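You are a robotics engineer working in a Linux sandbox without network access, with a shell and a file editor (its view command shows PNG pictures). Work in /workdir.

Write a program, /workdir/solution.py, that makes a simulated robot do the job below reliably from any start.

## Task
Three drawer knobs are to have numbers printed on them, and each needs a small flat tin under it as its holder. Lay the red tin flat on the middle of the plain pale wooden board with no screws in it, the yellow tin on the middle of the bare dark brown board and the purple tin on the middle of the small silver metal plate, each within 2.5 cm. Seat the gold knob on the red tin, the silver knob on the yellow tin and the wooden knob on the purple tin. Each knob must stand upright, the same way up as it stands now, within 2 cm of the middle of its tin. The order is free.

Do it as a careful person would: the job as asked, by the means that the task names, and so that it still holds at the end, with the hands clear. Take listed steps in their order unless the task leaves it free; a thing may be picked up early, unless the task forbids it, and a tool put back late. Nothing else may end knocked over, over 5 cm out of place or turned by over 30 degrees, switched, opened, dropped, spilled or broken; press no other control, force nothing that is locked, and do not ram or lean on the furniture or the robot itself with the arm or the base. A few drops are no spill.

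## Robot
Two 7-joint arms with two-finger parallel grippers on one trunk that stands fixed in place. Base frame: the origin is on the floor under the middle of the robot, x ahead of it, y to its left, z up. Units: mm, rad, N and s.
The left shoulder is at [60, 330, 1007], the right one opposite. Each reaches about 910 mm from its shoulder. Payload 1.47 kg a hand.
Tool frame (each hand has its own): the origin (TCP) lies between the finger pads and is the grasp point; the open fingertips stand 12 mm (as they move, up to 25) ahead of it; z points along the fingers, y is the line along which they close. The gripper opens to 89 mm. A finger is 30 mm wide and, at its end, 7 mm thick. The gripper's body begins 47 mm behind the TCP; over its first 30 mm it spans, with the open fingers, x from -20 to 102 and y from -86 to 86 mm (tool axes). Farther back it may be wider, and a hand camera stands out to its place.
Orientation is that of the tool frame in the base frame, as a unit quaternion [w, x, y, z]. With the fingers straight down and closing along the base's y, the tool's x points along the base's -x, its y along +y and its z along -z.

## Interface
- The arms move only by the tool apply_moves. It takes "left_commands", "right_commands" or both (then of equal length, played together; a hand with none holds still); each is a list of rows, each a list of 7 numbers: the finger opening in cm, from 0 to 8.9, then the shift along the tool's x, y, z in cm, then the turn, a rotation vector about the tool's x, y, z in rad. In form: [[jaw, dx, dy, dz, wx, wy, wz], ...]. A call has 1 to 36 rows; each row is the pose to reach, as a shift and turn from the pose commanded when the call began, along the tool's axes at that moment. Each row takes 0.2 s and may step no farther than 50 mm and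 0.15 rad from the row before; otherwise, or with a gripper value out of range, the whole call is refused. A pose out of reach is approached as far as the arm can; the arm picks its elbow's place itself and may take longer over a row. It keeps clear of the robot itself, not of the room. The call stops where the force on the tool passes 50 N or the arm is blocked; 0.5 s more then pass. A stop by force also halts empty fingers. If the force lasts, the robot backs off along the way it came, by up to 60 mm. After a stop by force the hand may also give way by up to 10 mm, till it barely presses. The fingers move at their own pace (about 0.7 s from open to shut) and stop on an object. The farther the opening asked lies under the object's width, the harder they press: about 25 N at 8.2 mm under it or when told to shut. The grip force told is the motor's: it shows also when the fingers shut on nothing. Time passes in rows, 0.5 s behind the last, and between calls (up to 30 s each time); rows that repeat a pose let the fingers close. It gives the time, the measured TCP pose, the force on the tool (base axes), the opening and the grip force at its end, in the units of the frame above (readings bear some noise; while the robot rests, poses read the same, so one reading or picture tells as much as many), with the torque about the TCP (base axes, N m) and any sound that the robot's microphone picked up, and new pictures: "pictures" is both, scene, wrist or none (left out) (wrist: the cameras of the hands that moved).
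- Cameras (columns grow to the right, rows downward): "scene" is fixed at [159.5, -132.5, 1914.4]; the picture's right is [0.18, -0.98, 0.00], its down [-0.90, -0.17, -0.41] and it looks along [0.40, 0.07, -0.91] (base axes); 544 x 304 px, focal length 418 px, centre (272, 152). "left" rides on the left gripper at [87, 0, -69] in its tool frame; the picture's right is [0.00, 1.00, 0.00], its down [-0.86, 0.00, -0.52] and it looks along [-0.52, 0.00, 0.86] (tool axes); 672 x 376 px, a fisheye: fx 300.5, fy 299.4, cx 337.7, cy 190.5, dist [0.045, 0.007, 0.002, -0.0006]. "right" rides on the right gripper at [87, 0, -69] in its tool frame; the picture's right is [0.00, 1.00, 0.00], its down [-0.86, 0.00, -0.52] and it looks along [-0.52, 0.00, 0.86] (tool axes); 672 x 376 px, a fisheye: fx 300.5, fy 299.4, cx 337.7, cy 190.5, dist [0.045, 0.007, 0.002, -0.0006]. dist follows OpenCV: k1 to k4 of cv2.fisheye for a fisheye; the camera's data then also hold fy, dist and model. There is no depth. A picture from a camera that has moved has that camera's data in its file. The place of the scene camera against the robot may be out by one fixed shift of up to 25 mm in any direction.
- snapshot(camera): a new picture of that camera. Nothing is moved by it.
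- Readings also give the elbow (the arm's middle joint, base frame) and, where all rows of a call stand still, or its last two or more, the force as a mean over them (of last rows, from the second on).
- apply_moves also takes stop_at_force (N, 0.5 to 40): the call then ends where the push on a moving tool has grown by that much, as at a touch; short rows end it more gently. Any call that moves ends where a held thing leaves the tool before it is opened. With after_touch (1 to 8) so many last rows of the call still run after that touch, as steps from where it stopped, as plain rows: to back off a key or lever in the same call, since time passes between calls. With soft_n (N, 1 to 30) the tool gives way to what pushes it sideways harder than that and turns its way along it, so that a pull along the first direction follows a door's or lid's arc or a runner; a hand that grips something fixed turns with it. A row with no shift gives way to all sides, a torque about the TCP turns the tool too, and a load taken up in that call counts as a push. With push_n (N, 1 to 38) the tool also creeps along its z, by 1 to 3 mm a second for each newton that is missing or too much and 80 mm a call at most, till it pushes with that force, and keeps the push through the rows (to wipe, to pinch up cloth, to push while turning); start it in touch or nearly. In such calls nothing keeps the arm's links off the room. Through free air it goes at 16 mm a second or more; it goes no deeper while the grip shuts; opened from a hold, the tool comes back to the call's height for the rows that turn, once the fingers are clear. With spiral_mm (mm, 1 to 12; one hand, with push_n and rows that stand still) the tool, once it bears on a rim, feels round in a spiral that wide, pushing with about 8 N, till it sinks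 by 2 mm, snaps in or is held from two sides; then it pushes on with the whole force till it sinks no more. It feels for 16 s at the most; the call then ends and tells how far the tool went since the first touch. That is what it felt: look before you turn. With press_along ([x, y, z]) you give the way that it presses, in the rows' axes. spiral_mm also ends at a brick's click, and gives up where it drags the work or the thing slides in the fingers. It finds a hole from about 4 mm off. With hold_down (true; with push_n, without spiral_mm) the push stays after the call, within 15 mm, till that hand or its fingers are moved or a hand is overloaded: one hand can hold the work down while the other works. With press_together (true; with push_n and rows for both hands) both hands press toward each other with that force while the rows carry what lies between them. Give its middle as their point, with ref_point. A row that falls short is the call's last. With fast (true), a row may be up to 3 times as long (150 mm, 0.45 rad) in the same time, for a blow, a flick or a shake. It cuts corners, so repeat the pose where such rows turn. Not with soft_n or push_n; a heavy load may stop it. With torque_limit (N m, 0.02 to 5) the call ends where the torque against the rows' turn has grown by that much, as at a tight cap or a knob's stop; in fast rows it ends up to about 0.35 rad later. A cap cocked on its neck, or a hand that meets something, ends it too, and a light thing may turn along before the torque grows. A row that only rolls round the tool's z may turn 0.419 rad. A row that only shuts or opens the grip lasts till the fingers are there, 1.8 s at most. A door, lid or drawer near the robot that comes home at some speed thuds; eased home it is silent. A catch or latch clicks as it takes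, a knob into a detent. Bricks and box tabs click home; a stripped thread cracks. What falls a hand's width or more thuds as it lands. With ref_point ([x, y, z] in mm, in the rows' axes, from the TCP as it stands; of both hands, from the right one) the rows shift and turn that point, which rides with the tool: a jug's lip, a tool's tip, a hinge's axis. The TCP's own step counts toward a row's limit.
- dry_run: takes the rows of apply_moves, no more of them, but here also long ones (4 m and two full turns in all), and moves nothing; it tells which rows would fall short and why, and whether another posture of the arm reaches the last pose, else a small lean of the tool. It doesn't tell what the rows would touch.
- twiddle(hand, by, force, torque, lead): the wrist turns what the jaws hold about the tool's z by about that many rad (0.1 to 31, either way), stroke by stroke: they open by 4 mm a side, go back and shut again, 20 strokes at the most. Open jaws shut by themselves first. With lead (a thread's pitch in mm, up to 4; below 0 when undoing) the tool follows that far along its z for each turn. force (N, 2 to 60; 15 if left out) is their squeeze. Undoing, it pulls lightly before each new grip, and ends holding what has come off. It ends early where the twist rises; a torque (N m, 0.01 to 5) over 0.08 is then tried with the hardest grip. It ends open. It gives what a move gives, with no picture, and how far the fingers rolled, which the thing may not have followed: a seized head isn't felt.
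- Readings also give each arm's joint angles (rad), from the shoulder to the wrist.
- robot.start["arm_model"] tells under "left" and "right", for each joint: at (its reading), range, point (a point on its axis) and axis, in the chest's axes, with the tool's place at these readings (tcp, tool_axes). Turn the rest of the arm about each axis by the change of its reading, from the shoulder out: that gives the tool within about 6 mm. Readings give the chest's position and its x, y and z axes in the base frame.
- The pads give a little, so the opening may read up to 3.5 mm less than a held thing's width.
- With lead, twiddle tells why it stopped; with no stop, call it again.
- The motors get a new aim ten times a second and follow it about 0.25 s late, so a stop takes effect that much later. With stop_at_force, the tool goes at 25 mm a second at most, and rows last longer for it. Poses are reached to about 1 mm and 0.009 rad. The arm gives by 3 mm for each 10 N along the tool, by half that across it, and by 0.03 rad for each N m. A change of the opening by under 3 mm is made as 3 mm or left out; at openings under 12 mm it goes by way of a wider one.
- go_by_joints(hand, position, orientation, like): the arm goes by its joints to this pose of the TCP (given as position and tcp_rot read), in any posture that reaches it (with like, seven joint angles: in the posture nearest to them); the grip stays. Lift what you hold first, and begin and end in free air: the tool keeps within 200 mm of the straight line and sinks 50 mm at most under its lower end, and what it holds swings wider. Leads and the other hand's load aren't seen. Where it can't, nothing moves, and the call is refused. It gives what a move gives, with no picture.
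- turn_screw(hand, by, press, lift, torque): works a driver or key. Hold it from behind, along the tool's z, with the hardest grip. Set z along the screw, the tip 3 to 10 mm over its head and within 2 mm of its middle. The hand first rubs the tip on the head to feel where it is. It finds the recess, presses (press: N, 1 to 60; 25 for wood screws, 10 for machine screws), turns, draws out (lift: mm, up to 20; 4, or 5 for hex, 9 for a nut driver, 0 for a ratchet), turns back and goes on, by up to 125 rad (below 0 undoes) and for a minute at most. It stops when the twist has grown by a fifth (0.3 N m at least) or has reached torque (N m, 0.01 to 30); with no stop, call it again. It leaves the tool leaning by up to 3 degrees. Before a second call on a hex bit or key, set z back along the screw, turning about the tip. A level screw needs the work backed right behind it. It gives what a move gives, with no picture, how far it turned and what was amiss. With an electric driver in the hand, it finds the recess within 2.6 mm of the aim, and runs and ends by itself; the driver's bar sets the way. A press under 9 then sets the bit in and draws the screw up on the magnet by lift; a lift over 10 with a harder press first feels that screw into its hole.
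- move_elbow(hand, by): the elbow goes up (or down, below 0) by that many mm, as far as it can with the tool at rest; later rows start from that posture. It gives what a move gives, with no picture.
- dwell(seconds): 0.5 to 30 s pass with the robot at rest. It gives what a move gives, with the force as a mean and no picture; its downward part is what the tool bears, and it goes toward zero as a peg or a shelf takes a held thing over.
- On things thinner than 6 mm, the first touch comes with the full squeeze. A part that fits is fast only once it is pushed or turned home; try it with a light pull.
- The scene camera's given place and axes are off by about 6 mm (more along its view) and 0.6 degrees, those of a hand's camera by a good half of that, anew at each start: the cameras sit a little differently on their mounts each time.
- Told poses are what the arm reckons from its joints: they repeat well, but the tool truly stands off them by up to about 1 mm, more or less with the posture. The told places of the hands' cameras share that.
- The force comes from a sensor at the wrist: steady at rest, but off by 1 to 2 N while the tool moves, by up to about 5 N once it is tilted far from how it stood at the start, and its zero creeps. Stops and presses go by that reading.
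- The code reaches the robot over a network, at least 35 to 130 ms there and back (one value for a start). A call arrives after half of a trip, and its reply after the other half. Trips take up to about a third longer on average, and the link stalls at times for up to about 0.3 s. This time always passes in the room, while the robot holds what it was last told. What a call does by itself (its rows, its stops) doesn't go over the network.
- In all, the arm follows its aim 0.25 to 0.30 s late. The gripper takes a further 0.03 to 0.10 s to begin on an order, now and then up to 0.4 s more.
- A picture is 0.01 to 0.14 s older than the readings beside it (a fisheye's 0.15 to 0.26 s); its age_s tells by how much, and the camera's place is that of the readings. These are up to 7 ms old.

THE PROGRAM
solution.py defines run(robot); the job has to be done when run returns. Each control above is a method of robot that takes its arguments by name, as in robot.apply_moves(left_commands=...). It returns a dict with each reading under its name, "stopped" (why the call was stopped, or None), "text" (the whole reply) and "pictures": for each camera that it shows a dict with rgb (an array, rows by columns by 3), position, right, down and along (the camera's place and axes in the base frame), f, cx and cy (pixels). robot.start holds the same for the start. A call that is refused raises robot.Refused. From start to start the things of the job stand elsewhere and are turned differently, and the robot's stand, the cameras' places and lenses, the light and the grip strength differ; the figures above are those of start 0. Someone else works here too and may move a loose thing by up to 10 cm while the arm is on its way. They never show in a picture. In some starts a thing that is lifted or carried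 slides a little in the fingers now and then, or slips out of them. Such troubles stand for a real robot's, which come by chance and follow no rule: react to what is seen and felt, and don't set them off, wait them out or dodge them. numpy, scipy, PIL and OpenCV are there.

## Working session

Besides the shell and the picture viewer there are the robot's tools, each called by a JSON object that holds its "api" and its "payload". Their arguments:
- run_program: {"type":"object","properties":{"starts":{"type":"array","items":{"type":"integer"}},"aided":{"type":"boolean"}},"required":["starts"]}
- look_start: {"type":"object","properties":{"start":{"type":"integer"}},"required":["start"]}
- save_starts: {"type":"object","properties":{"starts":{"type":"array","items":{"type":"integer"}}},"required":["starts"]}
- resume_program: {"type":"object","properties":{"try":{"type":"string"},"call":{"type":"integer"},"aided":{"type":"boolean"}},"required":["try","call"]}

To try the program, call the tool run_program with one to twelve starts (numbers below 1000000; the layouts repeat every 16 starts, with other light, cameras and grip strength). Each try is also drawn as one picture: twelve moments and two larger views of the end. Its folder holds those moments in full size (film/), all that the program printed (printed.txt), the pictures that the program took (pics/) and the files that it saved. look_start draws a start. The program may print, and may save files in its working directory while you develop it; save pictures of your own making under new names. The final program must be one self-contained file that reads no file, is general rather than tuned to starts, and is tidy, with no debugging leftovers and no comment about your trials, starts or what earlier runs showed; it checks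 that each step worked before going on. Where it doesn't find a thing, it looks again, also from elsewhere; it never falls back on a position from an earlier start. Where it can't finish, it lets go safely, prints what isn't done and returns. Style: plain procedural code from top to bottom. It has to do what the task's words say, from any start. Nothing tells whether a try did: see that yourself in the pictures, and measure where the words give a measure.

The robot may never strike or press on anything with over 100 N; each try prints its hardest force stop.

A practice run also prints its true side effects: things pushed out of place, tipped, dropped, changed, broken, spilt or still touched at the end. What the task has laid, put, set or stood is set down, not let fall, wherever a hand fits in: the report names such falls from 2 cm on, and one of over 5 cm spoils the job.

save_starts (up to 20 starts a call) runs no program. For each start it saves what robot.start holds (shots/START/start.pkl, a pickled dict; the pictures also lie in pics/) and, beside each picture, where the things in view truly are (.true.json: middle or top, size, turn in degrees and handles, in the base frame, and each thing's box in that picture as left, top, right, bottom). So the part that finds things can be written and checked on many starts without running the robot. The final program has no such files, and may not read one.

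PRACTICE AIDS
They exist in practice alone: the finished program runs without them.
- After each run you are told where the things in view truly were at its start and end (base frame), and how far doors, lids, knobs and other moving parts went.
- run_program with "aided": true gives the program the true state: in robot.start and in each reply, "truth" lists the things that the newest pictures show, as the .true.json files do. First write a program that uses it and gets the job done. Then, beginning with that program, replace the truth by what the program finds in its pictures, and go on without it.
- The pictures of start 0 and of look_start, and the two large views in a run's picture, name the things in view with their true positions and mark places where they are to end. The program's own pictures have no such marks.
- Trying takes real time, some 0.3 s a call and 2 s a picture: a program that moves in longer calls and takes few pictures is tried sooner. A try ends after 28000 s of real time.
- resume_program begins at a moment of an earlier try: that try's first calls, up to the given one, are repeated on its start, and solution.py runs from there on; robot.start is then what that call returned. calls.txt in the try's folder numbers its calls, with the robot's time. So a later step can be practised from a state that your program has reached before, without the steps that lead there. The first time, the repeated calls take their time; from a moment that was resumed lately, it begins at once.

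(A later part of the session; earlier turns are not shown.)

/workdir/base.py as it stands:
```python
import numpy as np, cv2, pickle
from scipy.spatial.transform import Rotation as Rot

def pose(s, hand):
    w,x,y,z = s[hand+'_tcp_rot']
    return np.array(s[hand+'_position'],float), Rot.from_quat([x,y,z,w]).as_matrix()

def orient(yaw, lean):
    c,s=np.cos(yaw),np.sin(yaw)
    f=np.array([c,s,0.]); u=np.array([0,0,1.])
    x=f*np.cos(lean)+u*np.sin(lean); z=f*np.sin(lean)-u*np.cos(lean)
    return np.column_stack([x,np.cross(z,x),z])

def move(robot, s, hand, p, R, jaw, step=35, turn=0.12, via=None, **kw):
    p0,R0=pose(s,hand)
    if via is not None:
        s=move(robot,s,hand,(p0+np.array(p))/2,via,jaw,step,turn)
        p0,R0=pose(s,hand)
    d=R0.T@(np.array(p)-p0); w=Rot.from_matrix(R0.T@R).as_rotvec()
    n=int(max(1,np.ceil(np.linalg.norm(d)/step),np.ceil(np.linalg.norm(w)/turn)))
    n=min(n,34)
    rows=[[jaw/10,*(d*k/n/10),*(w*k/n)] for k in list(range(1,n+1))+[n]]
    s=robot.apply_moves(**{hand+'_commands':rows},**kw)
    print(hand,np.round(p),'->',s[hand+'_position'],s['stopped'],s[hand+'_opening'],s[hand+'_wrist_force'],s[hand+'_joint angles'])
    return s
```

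{"api": "run_program", "payload": {"starts": [0]}}

```text
start 0: the program ran to its end; ended at 115 s after 88 calls; force stops 0; side effects: none; picture: runs/003_start0/film.png
truly, at the start (base frame, mm): seed tin middle [510.0, 80.0, 887.0], turned 0.0 degrees; trim board middle [643.0, 40.0, 895.0], turned 0.0 degrees; spare drawer knob middle [670.0, 134.0, 894.0], turned -10.0 degrees; seed tin middle [612.0, -248.0, 887.0], turned 89.0 degrees; walnut board middle [676.0, -434.0, 892.0], turned -114.0 degrees; spare drawer knob middle [677.0, -178.0, 894.0], turned -53.0 degrees; seed tin middle [636.0, 376.0, 887.0], turned 104.0 degrees; aluminum plate middle [609.0, 271.0, 886.0], turned 61.0 degrees; knob middle [543.0, 168.0, 893.0], turned 99.0 degrees; cordless drill chuck middle [768.0, -146.0, 1107.0], turned to 0.0 degrees (shut 0.0, open 360.0)
truly, at the end (base frame, mm): seed tin middle [510.0, 80.0, 887.0], turned 0.0 degrees; trim board middle [643.0, 40.0, 895.0], turned 0.0 degrees; spare drawer knob middle [670.0, 134.0, 894.0], turned -10.0 degrees; seed tin middle [612.0, -248.0, 887.0], turned 89.0 degrees; walnut board middle [676.0, -434.0, 892.0], turned -114.0 degrees; spare drawer knob middle [677.0, -178.0, 894.0], turned -53.0 degrees; seed tin middle [636.0, 376.0, 887.0], turned 104.0 degrees; aluminum plate middle [609.0, 271.0, 886.0], turned 61.0 degrees; knob middle [543.0, 168.0, 893.0], turned 99.0 degrees; yellow sponge middle [800.0, 425.0, 900.0]; wood block middle [775.0, 200.0, 925.0], turned -85.0 degrees; water bottle middle [820.0, 530.0, 986.0], turned -90.0 degrees; spackle box middle [860.0, 300.0, 935.0], turned -80.0 degrees; lid middle [820.0, 530.0, 1090.0], turned -90.0 degrees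; cordless drill chuck middle [768.0, -146.0, 1107.0], turned to 0.0 degrees (shut 0.0, open 360.0); wipes tub middle [830.0, 100.0, 975.0], turned -80.0 degrees
truly, parts that move: cordless drill chuck turns from 0 (shut) to 360 (open) degrees: 0 at the start, 0 to 0 on the way, 0 at the end
 line, as far along as the tool got 29.6 [-0.5, -0.2, 0.6] [0.173, -0.143, -0.319, 2.595, 0.211, 0.168, -0.356]
TOUCH 30 30 [530.2, 400.3, 909.1] [-0.5, -0.2, 0.6] 29.6
left [530 400 915] -> [530.0, 399.8, 914.8] None 29.6 [-0.1, -0.1, 0.0] [0.159, -0.159, -0.307, 2.594, 0.185, 0.183, -0.333]
left [530 400 915] -> [529.8, 399.8, 915.2] None 14.8 [-0.2, 0.2, 0.2] [0.145, -0.159, -0.297, 2.587, 0.161, 0.199, -0.312]
left [530 400 915] -> [530.1, 399.8, 915.2] None 14.8 [0.3, 0.3, 0.2] [0.14, -0.159, -0.29, 2.594, 0.154, 0.182, -0.297]
left [530 400 885] -> [530.4, 400.3, 909.6] stopped in row 6 (left hand): the force on the tool changed by as much as was asked; the commanded pose now lies on the row's line, as far along as the tool got 14.8 [0.1, 0.1, 0.5] [0.154, -0.143, -0.3, 2.597, 0.18, 0.164, -0.318]
TOUCH 30 15 [530.4, 400.3, 909.6] [0.1, 0.1, 0.5] 14.8
left [530 400 915] -> [529.7, 399.7, 915.0] None 14.8 [-0.1, 0.3, 0.3] [0.169, -0.159, -0.318, 2.592, 0.204, 0.187, -0.354]
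left [530 400 915] -> [529.7, 400.0, 915.0] None 0.0 [-0.1, 0.3, 0.1] [0.145, -0.159, -0.295, 2.594, 0.161, 0.185, -0.311]
left [530 400 915] -> [529.9, 399.9, 915.3] None 0.0 [-0.2, -0.1, 0.2] [0.159, -0.159, -0.309, 2.592, 0.19, 0.187, -0.333]
left [530 400 885] -> [529.9, 400.0, 908.8] stopped in row 5 (left hand): the force on the tool changed by as much as was asked; the commanded pose now lies on the row's line, as far along as the tool got 0.0 [-0.1, 0.0, 0.8] [0.175, -0.143, -0.319, 2.597, 0.218, 0.166, -0.356]
TOUCH 30 0 [529.9, 400.0, 908.8] [-0.1, 0.0, 0.8] 0.0
left [530 400 915] -> [529.5, 400.0, 915.0] None 0.0 [-0.2, 0.1, 0.1] [0.143, -0.159, -0.295, 2.594, 0.161, 0.185, -0.309]
time: 115.0
left_position: [529.5, 400.0, 915.0]
left_tcp_rot: [-0.002, 0.966, 0.0, 0.259]
left_wrist_force: [-0.2, 0.1, 0.1]
left_moment: [0.0, -0.02, 0.0]
left_opening: 0.0
left_gripper_force: 20.0
left_joint angles: [0.143, -0.159, -0.295, 2.594, 0.161, 0.185, -0.309]
left_elbow: [65.0, 344.9, 1304.0]
right_position: [401.0, -250.0, 1100.6]
right_tcp_rot: [-0.001, 0.706, 0.708, -0.002]
right_wrist_force: [-0.3, 0.0, -0.2]
right_moment: [-0.02, -0.04, 0.01]
right_opening: 88.9
right_gripper_force: 0.0
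right_joint angles: [0.726, -0.461, -0.374, 2.061, -0.162, 1.518, -1.176]
right_elbow: [8.1, -402.2, 1291.0]
left joints allow a turn about the tool's z of: [3.665, -3.665]
chest position: [0.1, -0.0, 1007.1]
chest axes: [[1.0, 0.0, 0.0], [0.0, 1.0, 0.0], [0.0, 0.0, 1.0]]
every row is in reach
```

```bash
cd /workdir; grep -v TOUCH runs/003_start0/printed.txt | cut -c1-200 | head -17; grep TOUCH runs/003_start0/printed.txt; python3 - <<'E'
import pickle,cv2,numpy as np
S=pickle.load(open('runs/003_start0/shots.pkl','rb'))
ims=[p['rgb'][:,:,::-1] for c,p,s in S]
print(len(ims))
cv2.imwrite('v/a.png',np.vstack([np.hstack(ims[0:2]),np.hstack(ims[2:4])]))
cv2.imwrite('v/b.png',np.vstack([np.hstack(ims[4:6]),np.hstack(ims[6:8]),np.hstack(ims[8:10])]))
cv2.imwrite('v/c.png',np.vstack([np.hstack(ims[13:15])]))
E
```

```text
left [ 384.  198. 1130.] -> [384.2, 197.9, 1129.3] None 88.9 [-0.2, -0.3, 0.0] [0.71, -0.421, -0.241, 1.97, -0.098, 1.585, -1.084]
left [ 430  200 1080] -> [430.3, 200.9, 1080.4] None 88.9 [0.1, 0.4, -0.2] [0.424, -0.297, -0.077, 2.019, -0.019, 1.414, 0.356]
right [ 430 -200 1080] -> [429.8, -200.4, 1079.9] None 88.9 [0.0, 0.2, 0.1] [0.817, -0.321, -0.398, 2.016, -0.129, 1.426, -1.115]
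right [ 430  -60 1080] -> [430.0, -59.9, 1080.6] None 88.9 [0.5, 0.3, 0.8] [1.349, -0.567, -1.012, 2.433, 1.101, 0.852, -1.981]
left [ 430  200 1080] -> [429.8, 199.5, 1079.9] None 88.9 [-0.3, 0.3, -0.1] [0.651, -0.302, -0.264, 2.014, -0.077, 1.422, -1.154]
left [ 430  200 1080] -> [429.9, 200.1, 1080.0] None 0.0 [-0.2, 0.0, 0.0] [0.651, -0.309, -0.262, 2.021, -0.082, 1.415, -1.162]
left [ 430  200 1080] -> [429.8, 200.1, 1080.2] None 0.0 [0.0, -0.1, -0.3] [0.649, -0.302, -0.26, 2.014, -0.08, 1.424, -1.157]
left [ 430  200 1080] -> [430.6, 199.4, 1080.3] None 0.0 [-0.1, -0.1, 0.0] [0.424, -0.288, -0.075, 2.012, -0.017, 1.421, 0.356]
right [ 400 -250 1100] -> [401.0, -249.8, 1100.5] None 88.9 [0.0, 0.1, -0.2] [0.726, -0.461, -0.374, 2.063, -0.162, 1.518, -1.175]
left [ 523  168 1050] -> [523.0, 168.1, 1049.5] None 88.9 [-0.4, 0.0, 0.4] [0.405, -0.295, -0.007, 2.29, -0.323, 0.684, 0.602]
left [523 168 990] -> [522.6, 167.7, 990.2] None 88.9 [-0.1, 0.0, 0.2] [0.372, -0.234, 0.005, 2.409, -0.386, 0.503, 0.675]
left [523 168 940] -> [522.9, 168.2, 940.0] None 88.9 [-0.3, -0.3, 0.5] [0.323, -0.147, 0.03, 2.473, -0.499, 0.356, 0.784]
left [ 600  130 1000] -> [600.8, 129.1, 999.6] None 88.9 [-0.6, -0.3, 0.2] [0.353, 0.042, 0.045, 2.082, -0.372, 0.56, 0.668]
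left [650 134 950] -> [649.8, 135.3, 949.5] None 88.9 [-0.4, 0.1, 0.3] [0.326, 0.241, 0.017, 1.981, -0.4, 0.454, 0.663]
left [530 380 960] -> [530.5, 379.9, 961.4] None 88.9 [-0.3, -0.6, 0.1] [0.138, -0.269, -0.258, 2.545, -0.023, 0.339, -0.113]
left [530 400 915] -> [530.2, 399.5, 915.5] None 88.9 [-0.2, 0.1, 0.2] [0.133, 0.079, -0.288, 2.107, 0.035, 0.96, -0.175]
left [530 400 915] -> [530.2, 400.2, 915.0] None 88.9 [-0.2, 0.1, 0.0] [0.134, 0.079, -0.288, 2.108, 0.024, 0.958, -0.168]
TOUCH 0 89 [529.9, 400.2, 892.6] [0.2, -0.1, 0.8] 88.9
TOUCH 0 70 [530.1, 399.5, 899.1] [0.1, 0.2, 0.6] 69.5
TOUCH 0 55 [529.4, 399.7, 902.4] [-0.3, -0.1, 0.4] 54.7
TOUCH 0 46 [529.5, 400.1, 903.7] [0.0, 0.1, 0.5] 45.6
TOUCH 0 30 [530.3, 400.4, 905.2] [0.0, 0.3, 0.7] 29.6
TOUCH 0 15 [530.2, 400.2, 905.4] [0.1, 0.1, 0.6] 14.8
TOUCH 0 0 [530.6, 400.3, 904.3] [0.2, -0.1, 0.7] 0.0
TOUCH 30 89 [530.3, 400.1, 898.2] [-0.3, -0.1, 1.2] 88.9
TOUCH 30 70 [529.9, 400.7, 904.0] [0.0, 0.0, 0.7] 69.5
TOUCH 30 55 [529.8, 400.2, 906.9] [-0.5, 0.2, 0.6] 54.7
TOUCH 30 46 [530.1, 399.6, 908.0] [-0.3, -0.2, 0.5] 45.6
TOUCH 30 30 [530.2, 400.3, 909.1] [-0.5, -0.2, 0.6] 29.6
TOUCH 30 15 [530.4, 400.3, 909.6] [0.1, 0.1, 0.5] 14.8
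TOUCH 30 0 [529.9, 400.0, 908.8] [-0.1, 0.0, 0.8] 0.0
16
```

View /workdir/v/a.png

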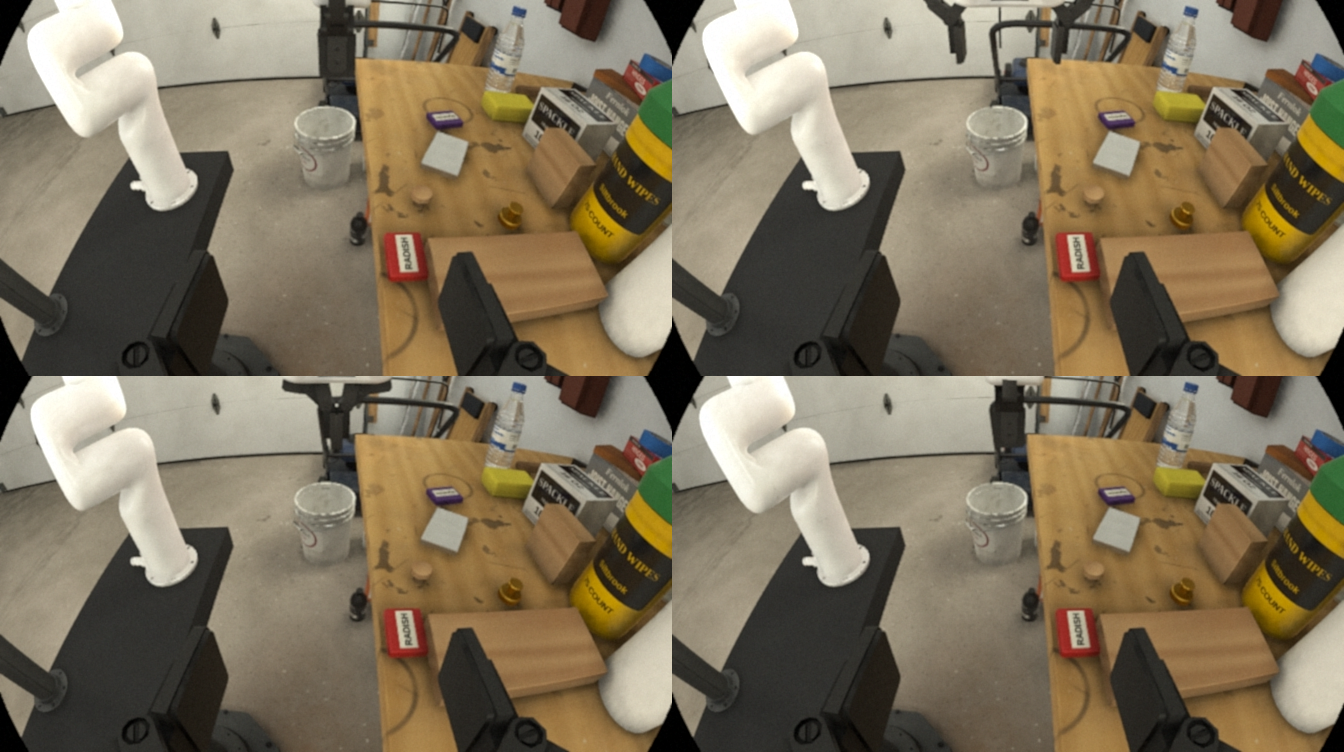

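View /workdir/v/b.png

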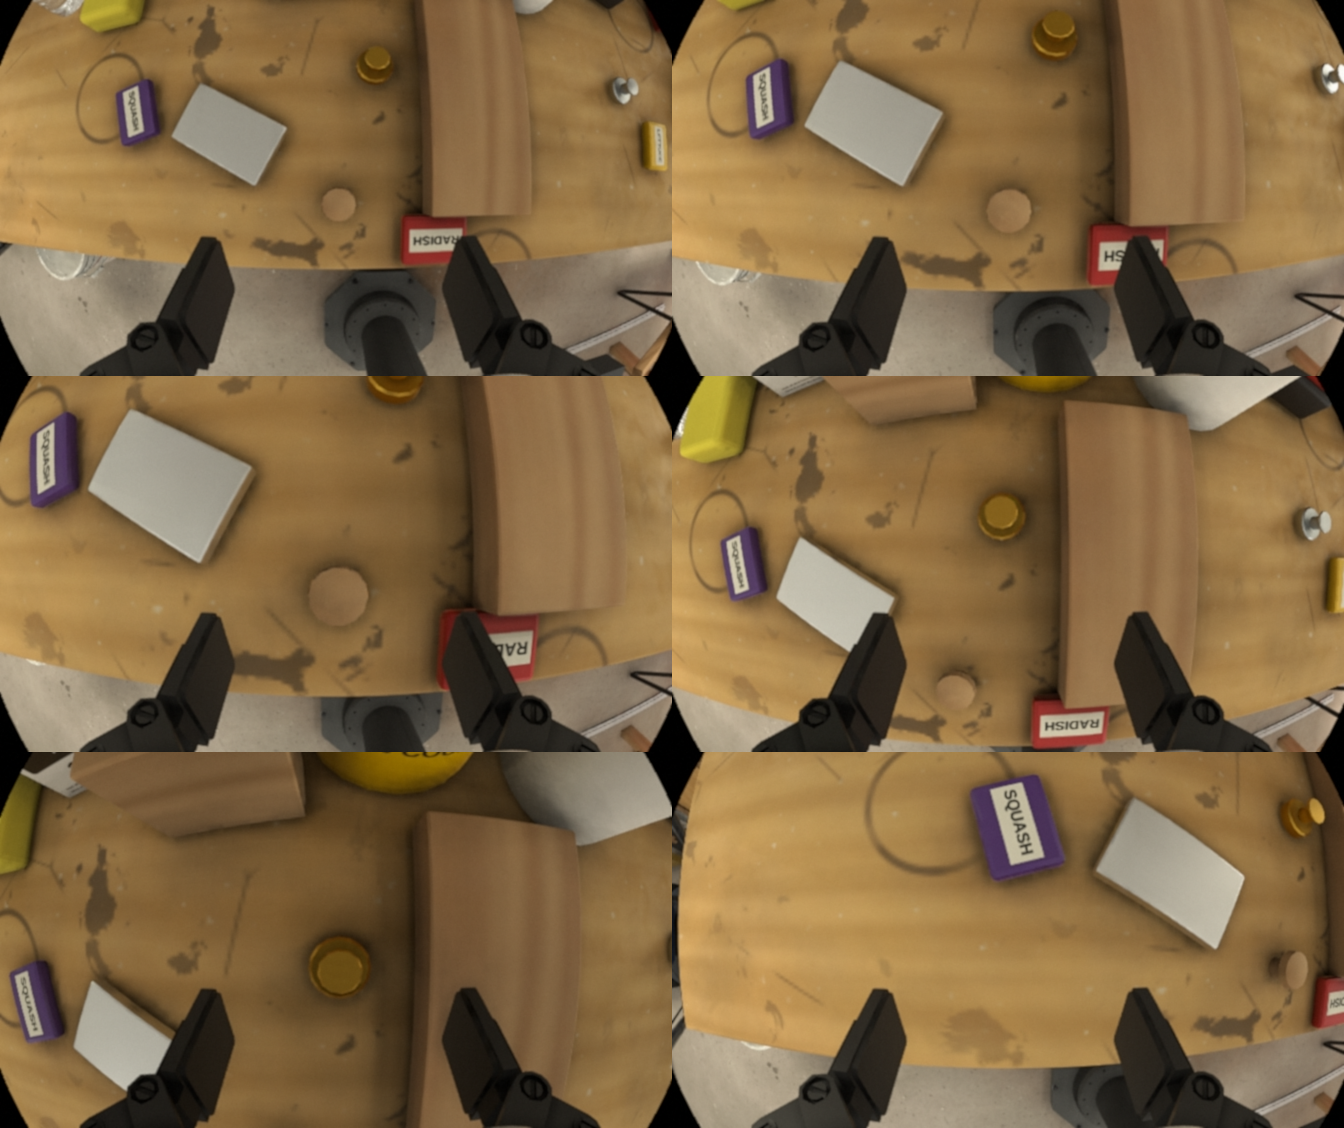

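```bash
cd /workdir; cat base.py > solution.py; cat >> solution.py <<'E'

def run(robot):
    s=robot.start
    shots=[]
    def snap(c):
        r=robot.snapshot(camera=c); shots.append((c,r['pictures'][c],{k:v for k,v in s.items() if k!='pictures'})); return r
    D=np.radians
    s=move(robot,s,'left',[400,250,1000],orient(D(0),0),89,via=orient(D(-90),0))
    s=move(robot,s,'right',[400,-200,1100],orient(D(90),0),89)
    s=move(robot,s,'right',[400,-30,1100],orient(D(90),D(110)),89)
    snap('right')
    s=move(robot,s,'left',[400,250,1000],orient(D(-90),0),89)
    snap('right')
    s=move(robot,s,'right',[400,-250,1100],orient(D(90),0),89)
    s=move(robot,s,'left',[480,200,1000],orient(D(0),0),89)
    s=move(robot,s,'left',[560,230,930],orient(D(0),D(15)),89); snap('left')
    s=move(robot,s,'left',[620,215,935],orient(D(0),D(5)),89); snap('left')
    s=move(robot,s,'left',[480,300,1050],orient(D(0),0),89)
    s=move(robot,s,'right',[500,-200,1000],orient(D(0),D(30)),89)
    s=move(robot,s,'right',[570,-180,950],orient(D(0),D(50)),89); snap('right')
    s=move(robot,s,'right',[500,-120,1000],orient(D(0),D(80)),89); snap('right')
    s=move(robot,s,'right',[450,-300,1050],orient(D(20),D(80)),89); snap('right')
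    s=move(robot,s,'right',[560,-130,950],orient(D(0),D(30)),89)
    s=move(robot,s,'right',[650,-100,920],orient(D(0),D(30)),89); snap('right')
    pickle.dump(shots,open('shots.pkl','wb'))
E
```

```text
(no output)
```

{"api": "run_program", "payload": {"starts": [0]}}

```text
start 0: the program ran to its end; ended at 46 s after 24 calls; force stops 0; side effects: none; picture: runs/004_start0/film.png
truly, at the start (base frame, mm): seed tin middle [510.0, 80.0, 887.0], turned 0.0 degrees; trim board middle [643.0, 40.0, 895.0], turned 0.0 degrees; spare drawer knob middle [670.0, 134.0, 894.0], turned -10.0 degrees; seed tin middle [612.0, -248.0, 887.0], turned 89.0 degrees; walnut board middle [676.0, -434.0, 892.0], turned -114.0 degrees; spare drawer knob middle [677.0, -178.0, 894.0], turned -53.0 degrees; seed tin middle [636.0, 376.0, 887.0], turned 104.0 degrees; aluminum plate middle [609.0, 271.0, 886.0], turned 61.0 degrees; knob middle [543.0, 168.0, 893.0], turned 99.0 degrees; cordless drill chuck middle [768.0, -146.0, 1107.0], turned to 0.0 degrees (shut 0.0, open 360.0)
truly, at the end (base frame, mm): seed tin middle [510.0, 80.0, 887.0], turned 0.0 degrees; trim board middle [643.0, 40.0, 895.0], turned 0.0 degrees; spare drawer knob middle [670.0, 134.0, 894.0], turned -10.0 degrees; seed tin middle [612.0, -248.0, 887.0], turned 89.0 degrees; walnut board middle [676.0, -434.0, 892.0], turned -114.0 degrees; spare drawer knob middle [677.0, -178.0, 894.0], turned -53.0 degrees; seed tin middle [636.0, 376.0, 887.0], turned 104.0 degrees; aluminum plate middle [609.0, 271.0, 886.0], turned 61.0 degrees; knob middle [543.0, 168.0, 893.0], turned 99.0 degrees; paper towel roll middle [810.0, -35.0, 1015.0], turned 0.0 degrees; battery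 pack middle [860.0, -180.0, 911.0], turned -110.0 degrees; cordless drill chuck middle [768.0, -146.0, 1107.0], turned to 0.0 degrees (shut 0.0, open 360.0); cordless drill middle [858.0, -179.0, 1040.0], turned -110.0 degrees; wipes tub middle [830.0, 100.0, 975.0], turned -80.0 degrees; battery pack middle [830.0, -350.0, 911.0], turned 8.0 degrees; wipes tub cap middle [830.0, 100.0, 1103.0], turned -80.0 degrees
truly, parts that move: cordless drill chuck turns from 0 (shut) to 360 (open) degrees: 0 at the start, 0 to 0 on the way, 0 at the end; cordless drill trigger slides from 0 (shut) to 8 (open) mm: -0 at the start, -0 to -0 on the way, -0 at the end; deck screw slides from 0 (shut) to 27 (open) mm: 0 at the start, 0 to 0 on the way, 0 at the end
left [ 369.  223. 1090.] -> [369.2, 223.1, 1089.4] None 88.9 [-0.1, -0.2, 0.0] [0.661, -0.525, -0.241, 2.161, -0.12, 1.497, -1.112]
left [ 400  250 1000] -> [400.1, 250.7, 999.8] None 88.9 [-0.1, 0.1, 0.1] [0.332, -0.429, -0.087, 2.36, -0.04, 1.215, 0.269]
right [ 400 -200 1100] -> [400.1, -200.6, 1099.5] None 88.9 [0.0, 0.1, -0.1] [0.792, -0.408, -0.333, 2.035, -0.131, 1.496, -1.073]
right [ 400  -30 1100] -> [399.6, -29.5, 1100.1] None 88.9 [0.5, 0.6, 0.8] [1.803, -1.131, -1.398, 2.553, 1.41, 0.721, -2.578]
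left [ 400  250 1000] -> [400.2, 249.8, 1000.6] None 88.9 [-0.3, 0.1, 0.1] [0.597, -0.457, -0.314, 2.361, -0.141, 1.218, -1.208]
right [ 400 -250 1100] -> [399.6, -250.5, 1100.4] None 88.9 [0.1, 0.0, -0.2] [0.737, -0.471, -0.382, 2.068, -0.166, 1.517, -1.161]
left [ 480  200 1000] -> [480.2, 200.0, 999.7] None 88.9 [-0.2, 0.0, 0.0] [0.422, -0.119, -0.115, 2.075, -0.017, 1.187, 0.311]
left [560 230 930] -> [559.4, 230.1, 930.1] None 88.9 [-0.2, -0.4, 0.1] [0.368, 0.01, -0.155, 2.225, -0.082, 0.649, 0.274]
left [620 215 935] -> [620.3, 214.6, 935.0] None 88.9 [-0.1, -0.2, 0.1] [0.389, 0.309, -0.202, 1.77, 0.049, 0.984, 0.173]
left [ 480  300 1050] -> [479.7, 299.8, 1050.5] None 88.9 [-0.2, 0.2, 0.1] [0.339, -0.209, -0.237, 2.018, -0.054, 1.321, 0.115]
right [ 500 -200 1000] -> [499.7, -199.3, 999.1] None 88.9 [0.2, 0.4, 0.1] [0.298, -0.363, 0.03, 2.501, -0.302, 0.524, 0.548]
right [ 570 -180  950] -> [570.8, -180.1, 950.7] None 88.9 [0.1, 0.6, 0.2] [-0.271, -0.044, 0.492, 2.349, -1.735, 0.161, 1.897]
right [ 500 -120 1000] -> [499.2, -119.9, 1000.3] None 88.9 [0.4, 0.6, 0.2] [-0.072, -0.332, 0.719, 2.623, -2.199, 0.695, 2.698]
right [ 450 -300 1050] -> [449.6, -300.0, 1049.8] None 88.9 [0.6, 0.1, 0.3] [0.756, -1.08, -0.948, 2.756, -3.063, 0.113, 2.246]
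right [ 560 -130  950] -> [559.5, -129.7, 949.8] None 88.9 [0.0, 0.1, -0.3] [0.691, -0.007, -0.279, 2.281, -0.496, 0.429, 0.815]
right [ 650 -100  920] -> [650.2, -99.7, 920.5] None 88.9 [-0.1, 0.3, 0.0] [0.632, 0.333, -0.248, 1.953, -0.323, 0.401, 0.691]
```

```bash
cd /workdir; python3 - <<'E'
import pickle,cv2,numpy as np
S=pickle.load(open('runs/004_start0/shots.pkl','rb'))
ims=[p['rgb'][:,:,::-1] for c,p,s in S]
print(len(ims))
cv2.imwrite('v/a.png',np.vstack([np.hstack(ims[0:2]),np.hstack(ims[2:4]),np.hstack(ims[4:6]),np.hstack(ims[6:8])]))
E
```

```text
8
```

View /workdir/v/a.png

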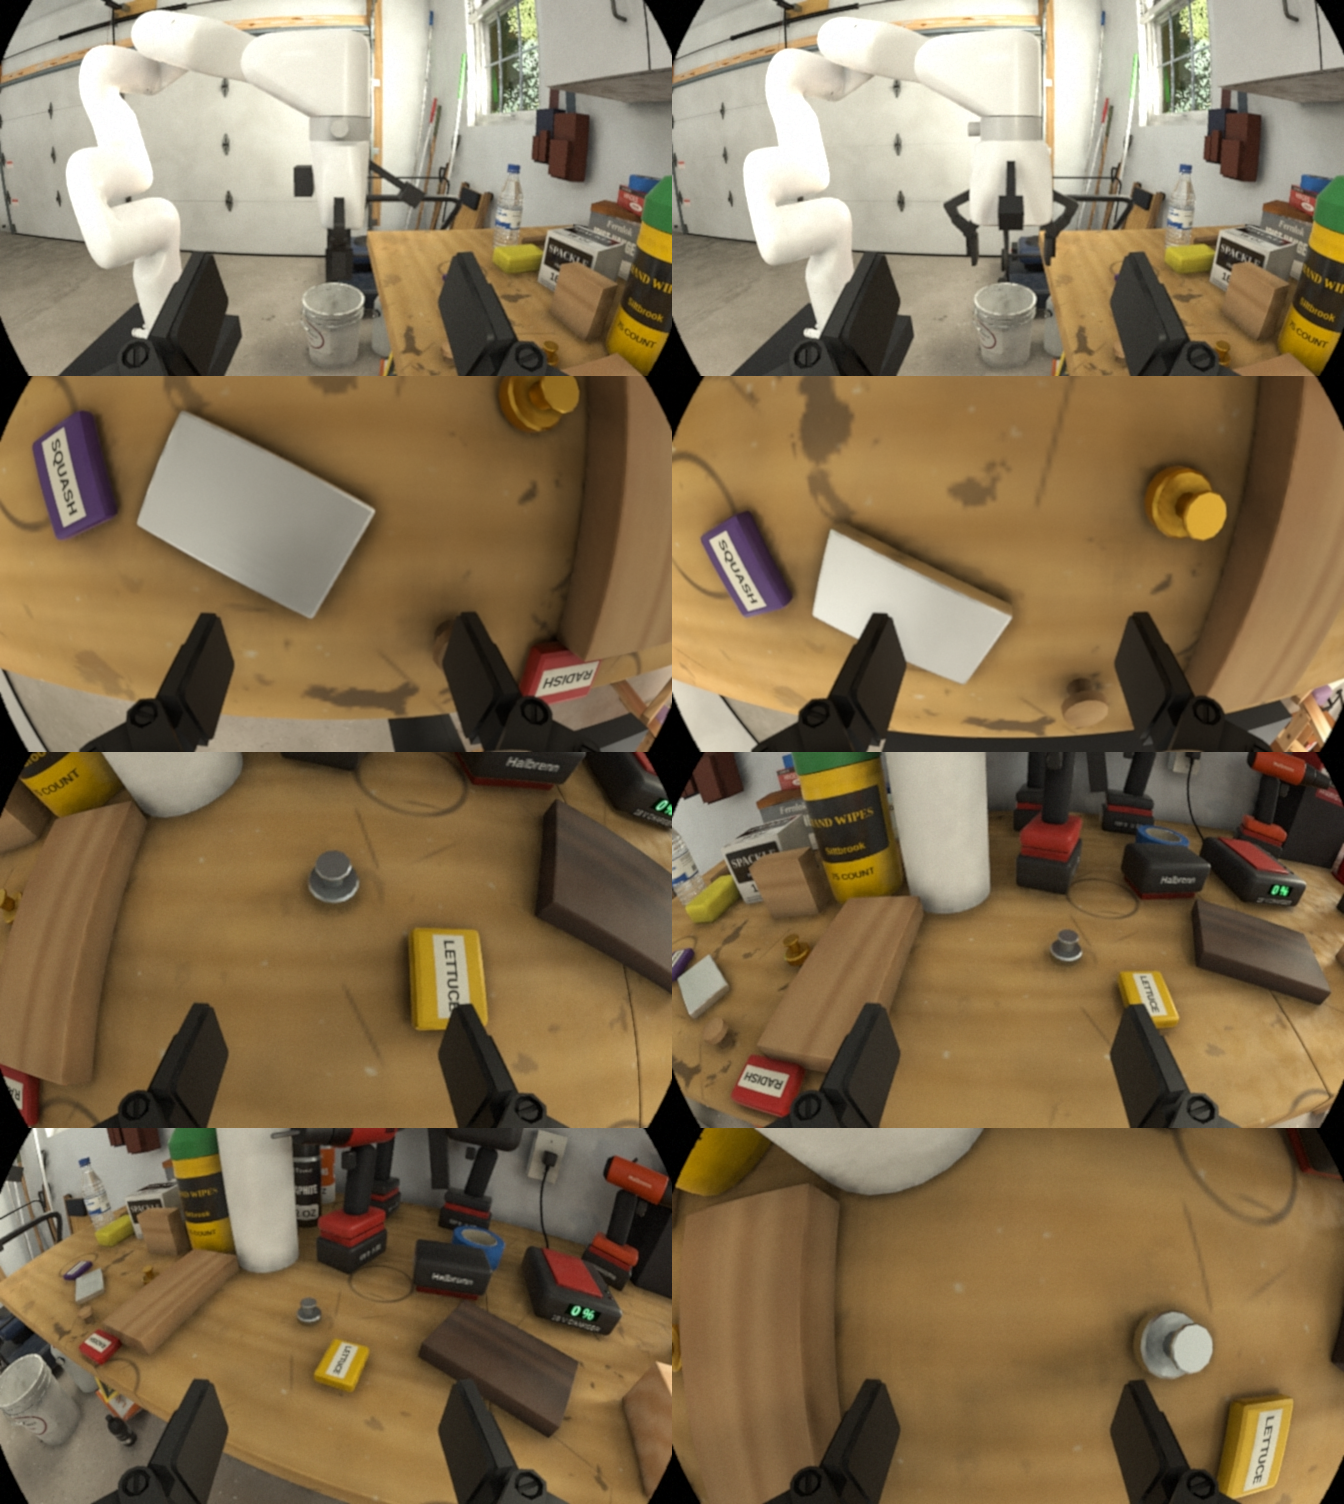

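```bash
cd /workdir; cat > cam.py <<'E'
import numpy as np, cv2
def project(cam, P):
    d=np.asarray(P,float)-cam['position']
    x,y,z=d@cam['right'],d@cam['down'],d@cam['along']
    if cam.get('model')=='fisheye':
        r=np.hypot(x,y)+1e-9; t=np.arctan2(r,z); k=cam['dist']
        s=t*(1+k[0]*t**2+k[1]*t**4+k[2]*t**6+k[3]*t**8)/r
    else: s=1/np.maximum(z,1e-6)
    return np.stack([cam['cx']+cam['f']*x*s, cam['cy']+cam.get('fy',cam['f'])*y*s],-1)
def side(cam,c,half=30,res=0.15):
    c=np.array(c,float); d=c-cam['position']; d/=np.linalg.norm(d)
    u=np.cross(d,[0,0,1.]); u/=np.linalg.norm(u); v=np.cross(d,u)
    a=np.arange(-half,half,res); U,V=np.meshgrid(a,a)
    px=project(cam,c+U[...,None]*u+V[...,None]*v).astype(np.float32)
    im=cv2.remap(cam['rgb'][:,:,::-1],px[...,0],px[...,1],cv2.INTER_CUBIC)
    cv2.putText(im,'el %.0f'%np.degrees(np.arcsin(-d[2])),(5,20),0,.6,(255,255,255),1)
    return im
E
python3 - <<'E'
import pickle,cv2,numpy as np
from cam import *
S=pickle.load(open('runs/004_start0/shots.pkl','rb'))
T=pickle.load(open('runs/003_start0/shots.pkl','rb'))
W=[543,168,893];G=[670,134,894];V=[677,-178,894]
ims=[side(S[3][1],G),side(S[5][1],V),side(S[6][1],V),side(T[9][1],G),side(S[3][1],W),side(T[9][1],W),side(S[5][1],W),side(T[13][1],W)]
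cv2.imwrite('v/a.png',np.vstack([np.hstack(ims[:4]),np.hstack(ims[4:])]))
E
```

```text
(no output)
```

View /workdir/v/a.png

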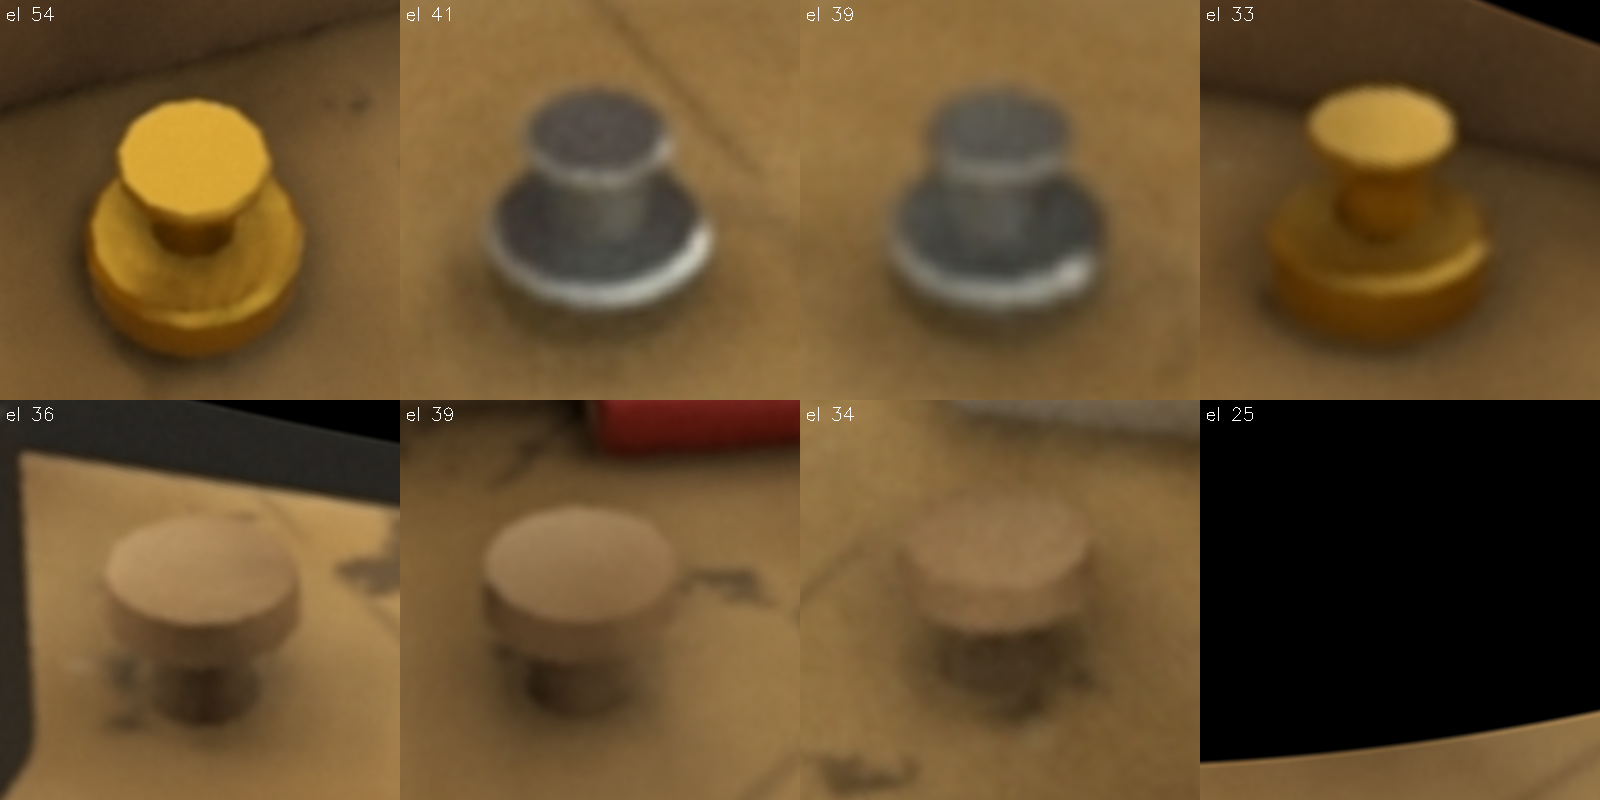

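```bash
cd /workdir
cat > data.py <<'E'
import json,pickle,numpy as np
from cam import *
NAMES=['red','pale','gold','yellow','dark','silver','purple','plate','wood']
def truth(s):
    T=json.load(open(f'/workdir/shots/{s%16}/pics/000_scene.true.json'))['things']
    return dict(zip(NAMES,T[:9]))
def start(s): return pickle.load(open(f'/workdir/shots/{s}/start.pkl','rb'))
E
```

```text
(no output)
```

{"api": "save_starts", "payload": {"starts": [16,17,18,19,20,21,22,23,24,25,26,27,28,29,30,31,32,33,34,35]}}

```text
shots/16: start.pkl, pics/000_scene.true.json, pics/000_right.true.json, pics/000_left.true.json
shots/17: start.pkl, pics/000_scene.true.json, pics/000_right.true.json, pics/000_left.true.json
shots/18: start.pkl, pics/000_scene.true.json, pics/000_right.true.json, pics/000_left.true.json
shots/19: start.pkl, pics/000_scene.true.json, pics/000_right.true.json, pics/000_left.true.json
shots/20: start.pkl, pics/000_scene.true.json, pics/000_right.true.json, pics/000_left.true.json
shots/21: start.pkl, pics/000_scene.true.json, pics/000_right.true.json, pics/000_left.true.json
shots/22: start.pkl, pics/000_scene.true.json, pics/000_right.true.json, pics/000_left.true.json
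shots/23: start.pkl, pics/000_scene.true.json, pics/000_right.true.json, pics/000_left.true.json
shots/24: start.pkl, pics/000_scene.true.json, pics/000_right.true.json, pics/000_left.true.json
shots/25: start.pkl, pics/000_scene.true.json, pics/000_right.true.json, pics/000_left.true.json
shots/26: start.pkl, pics/000_scene.true.json, pics/000_right.true.json, pics/000_left.true.json
shots/27: start.pkl, pics/000_scene.true.json, pics/000_right.true.json, pics/000_left.true.json
shots/28: start.pkl, pics/000_scene.true.json, pics/000_right.true.json, pics/000_left.true.json
shots/29: start.pkl, pics/000_scene.true.json, pics/000_right.true.json, pics/000_left.true.json
shots/30: start.pkl, pics/000_scene.true.json, pics/000_right.true.json, pics/000_left.true.json
shots/31: start.pkl, pics/000_scene.true.json, pics/000_right.true.json, pics/000_left.true.json
shots/32: start.pkl, pics/000_scene.true.json, pics/000_right.true.json, pics/000_left.true.json
shots/33: start.pkl, pics/000_scene.true.json, pics/000_right.true.json, pics/000_left.true.json
shots/34: start.pkl, pics/000_scene.true.json, pics/000_right.true.json, pics/000_left.true.json
shots/35: start.pkl, pics/000_scene.true.json, pics/000_right.true.json, pics/000_left.true.json
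```

{"api": "save_starts", "payload": {"starts": [36,37,38,39,40,41,42,43,44,45,46,47,59,75,91,107]}}

```text
shots/36: start.pkl, pics/000_scene.true.json, pics/000_right.true.json, pics/000_left.true.json
shots/37: start.pkl, pics/000_scene.true.json, pics/000_right.true.json, pics/000_left.true.json
shots/38: start.pkl, pics/000_scene.true.json, pics/000_right.true.json, pics/000_left.true.json
shots/39: start.pkl, pics/000_scene.true.json, pics/000_right.true.json, pics/000_left.true.json
shots/40: start.pkl, pics/000_scene.true.json, pics/000_right.true.json, pics/000_left.true.json
shots/41: start.pkl, pics/000_scene.true.json, pics/000_right.true.json, pics/000_left.true.json
shots/42: start.pkl, pics/000_scene.true.json, pics/000_right.true.json, pics/000_left.true.json
shots/43: start.pkl, pics/000_scene.true.json, pics/000_right.true.json, pics/000_left.true.json
shots/44: start.pkl, pics/000_scene.true.json, pics/000_right.true.json, pics/000_left.true.json
shots/45: start.pkl, pics/000_scene.true.json, pics/000_right.true.json, pics/000_left.true.json
shots/46: start.pkl, pics/000_scene.true.json, pics/000_right.true.json, pics/000_left.true.json
shots/47: start.pkl, pics/000_scene.true.json, pics/000_right.true.json, pics/000_left.true.json
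shots/59: start.pkl, pics/000_scene.true.json, pics/000_right.true.json, pics/000_left.true.json
shots/75: start.pkl, pics/000_scene.true.json, pics/000_right.true.json, pics/000_left.true.json
shots/91: start.pkl, pics/000_scene.true.json, pics/000_right.true.json, pics/000_left.true.json
shots/107: start.pkl, pics/000_scene.true.json, pics/000_right.true.json, pics/000_left.true.json
```

```bash
cd /workdir; python3 - <<'E'
from data import *
import os,cv2
SS=sorted(int(x) for x in os.listdir('shots'))
for s in (16,27,43,59,36):
    T=json.load(open(f'/workdir/shots/{s}/pics/000_scene.true.json'))['things']
    d=start(s)
    print(s,[t['centre'][:2] for t in T[:9]]==[t['centre'][:2] for t in truth(s).values()],d['left_position'],d['pictures']['scene']['position'],d['left_joint angles'][6],d['right_joint angles'][6], d['pictures']['left']['f'],d['pictures']['left']['dist'])
rows=[]
for s in SS:
    d=start(s); T=truth(s); cam=d['pictures']['scene']
    F=np.log(cam['rgb'].astype(float)+4)
    def at(P):
        px=np.round(project(cam,P)).astype(int); 
        ok=(px[:,0]>=0)&(px[:,0]<544)&(px[:,1]>=0)&(px[:,1]<304); px=px[ok]
        f=F[px[:,1],px[:,0]]; return np.median(np.c_[f[:,0]-f[:,1],f[:,1]-f[:,2],f[:,1]],0)
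    rng=np.random.default_rng(0)
    b=at(np.concatenate([np.array(T[k]['centre'])*[1,1,0]+[0,0,880]+rng.uniform(-70,70,(200,3))*[1,1,0] for k in ('gold','silver','yellow','purple')]))
    r=[b]
    for k in ('pale','dark','plate'):
        r.append(at(np.array(T[k]['centre'])+[0,0,10]+rng.uniform(-15,15,(100,3))*[1,1,0])-b)
    rows.append(np.concatenate(r))
rows=np.array(rows); np.set_printoptions(precision=2,suppress=True,linewidth=200)
print(np.percentile(rows,[0,10,50,90,100],axis=0))
ims=[cv2.resize(start(s)['pictures']['scene']['rgb'][:,:,::-1],None,fx=.6,fy=.6,interpolation=cv2.INTER_AREA) for s in SS[16:46]]
cv2.imwrite('v/a.png',np.vstack([np.hstack(ims[i:i+5]) for i in range(0,30,5)]))
E
```

```text
16 True [357.0, 160.5, 1100.9] [ 665.1  231.7 1924.5] -2.354 -2.388 300.5 [ 0.045   0.007   0.002  -0.0006]
27 True [315.0, 449.1, 1160.3] [ 753.6   58.8 2197.1] 2.403 -2.424 300.5 [ 0.045   0.007   0.002  -0.0006]
43 True [350.5, 422.1, 1108.8] [ 566.2  517.5 1875. ] 2.464 -2.187 300.5 [ 0.045   0.007   0.002  -0.0006]
59 True [320.6, 333.8, 1143.6] [ 873.6  283.3 2181.5] -2.436 -2.18 300.5 [ 0.045   0.007   0.002  -0.0006]
36 True [371.2, 123.8, 1146.2] [ 582.3  -85.5 1934. ] -2.423 -2.391 300.5 [ 0.045   0.007   0.002  -0.0006]
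[[ 0.16  0.36  4.51 -0.01 -0.12 -0.05 -0.05 -0.33 -0.92 -0.26 -0.45  0.12]
 [ 0.18  0.39  4.59 -0.   -0.1  -0.   -0.03 -0.31 -0.81 -0.24 -0.43  0.23]
 [ 0.24  0.44  4.72  0.   -0.09  0.03 -0.02 -0.29 -0.7  -0.23 -0.41  0.33]
 [ 0.27  0.49  4.89  0.01 -0.08  0.08 -0.01 -0.28 -0.63 -0.21 -0.4   0.46]
 [ 0.3   0.53  4.98  0.02 -0.07  0.13  0.01 -0.26 -0.58 -0.18 -0.37  0.67]]
```

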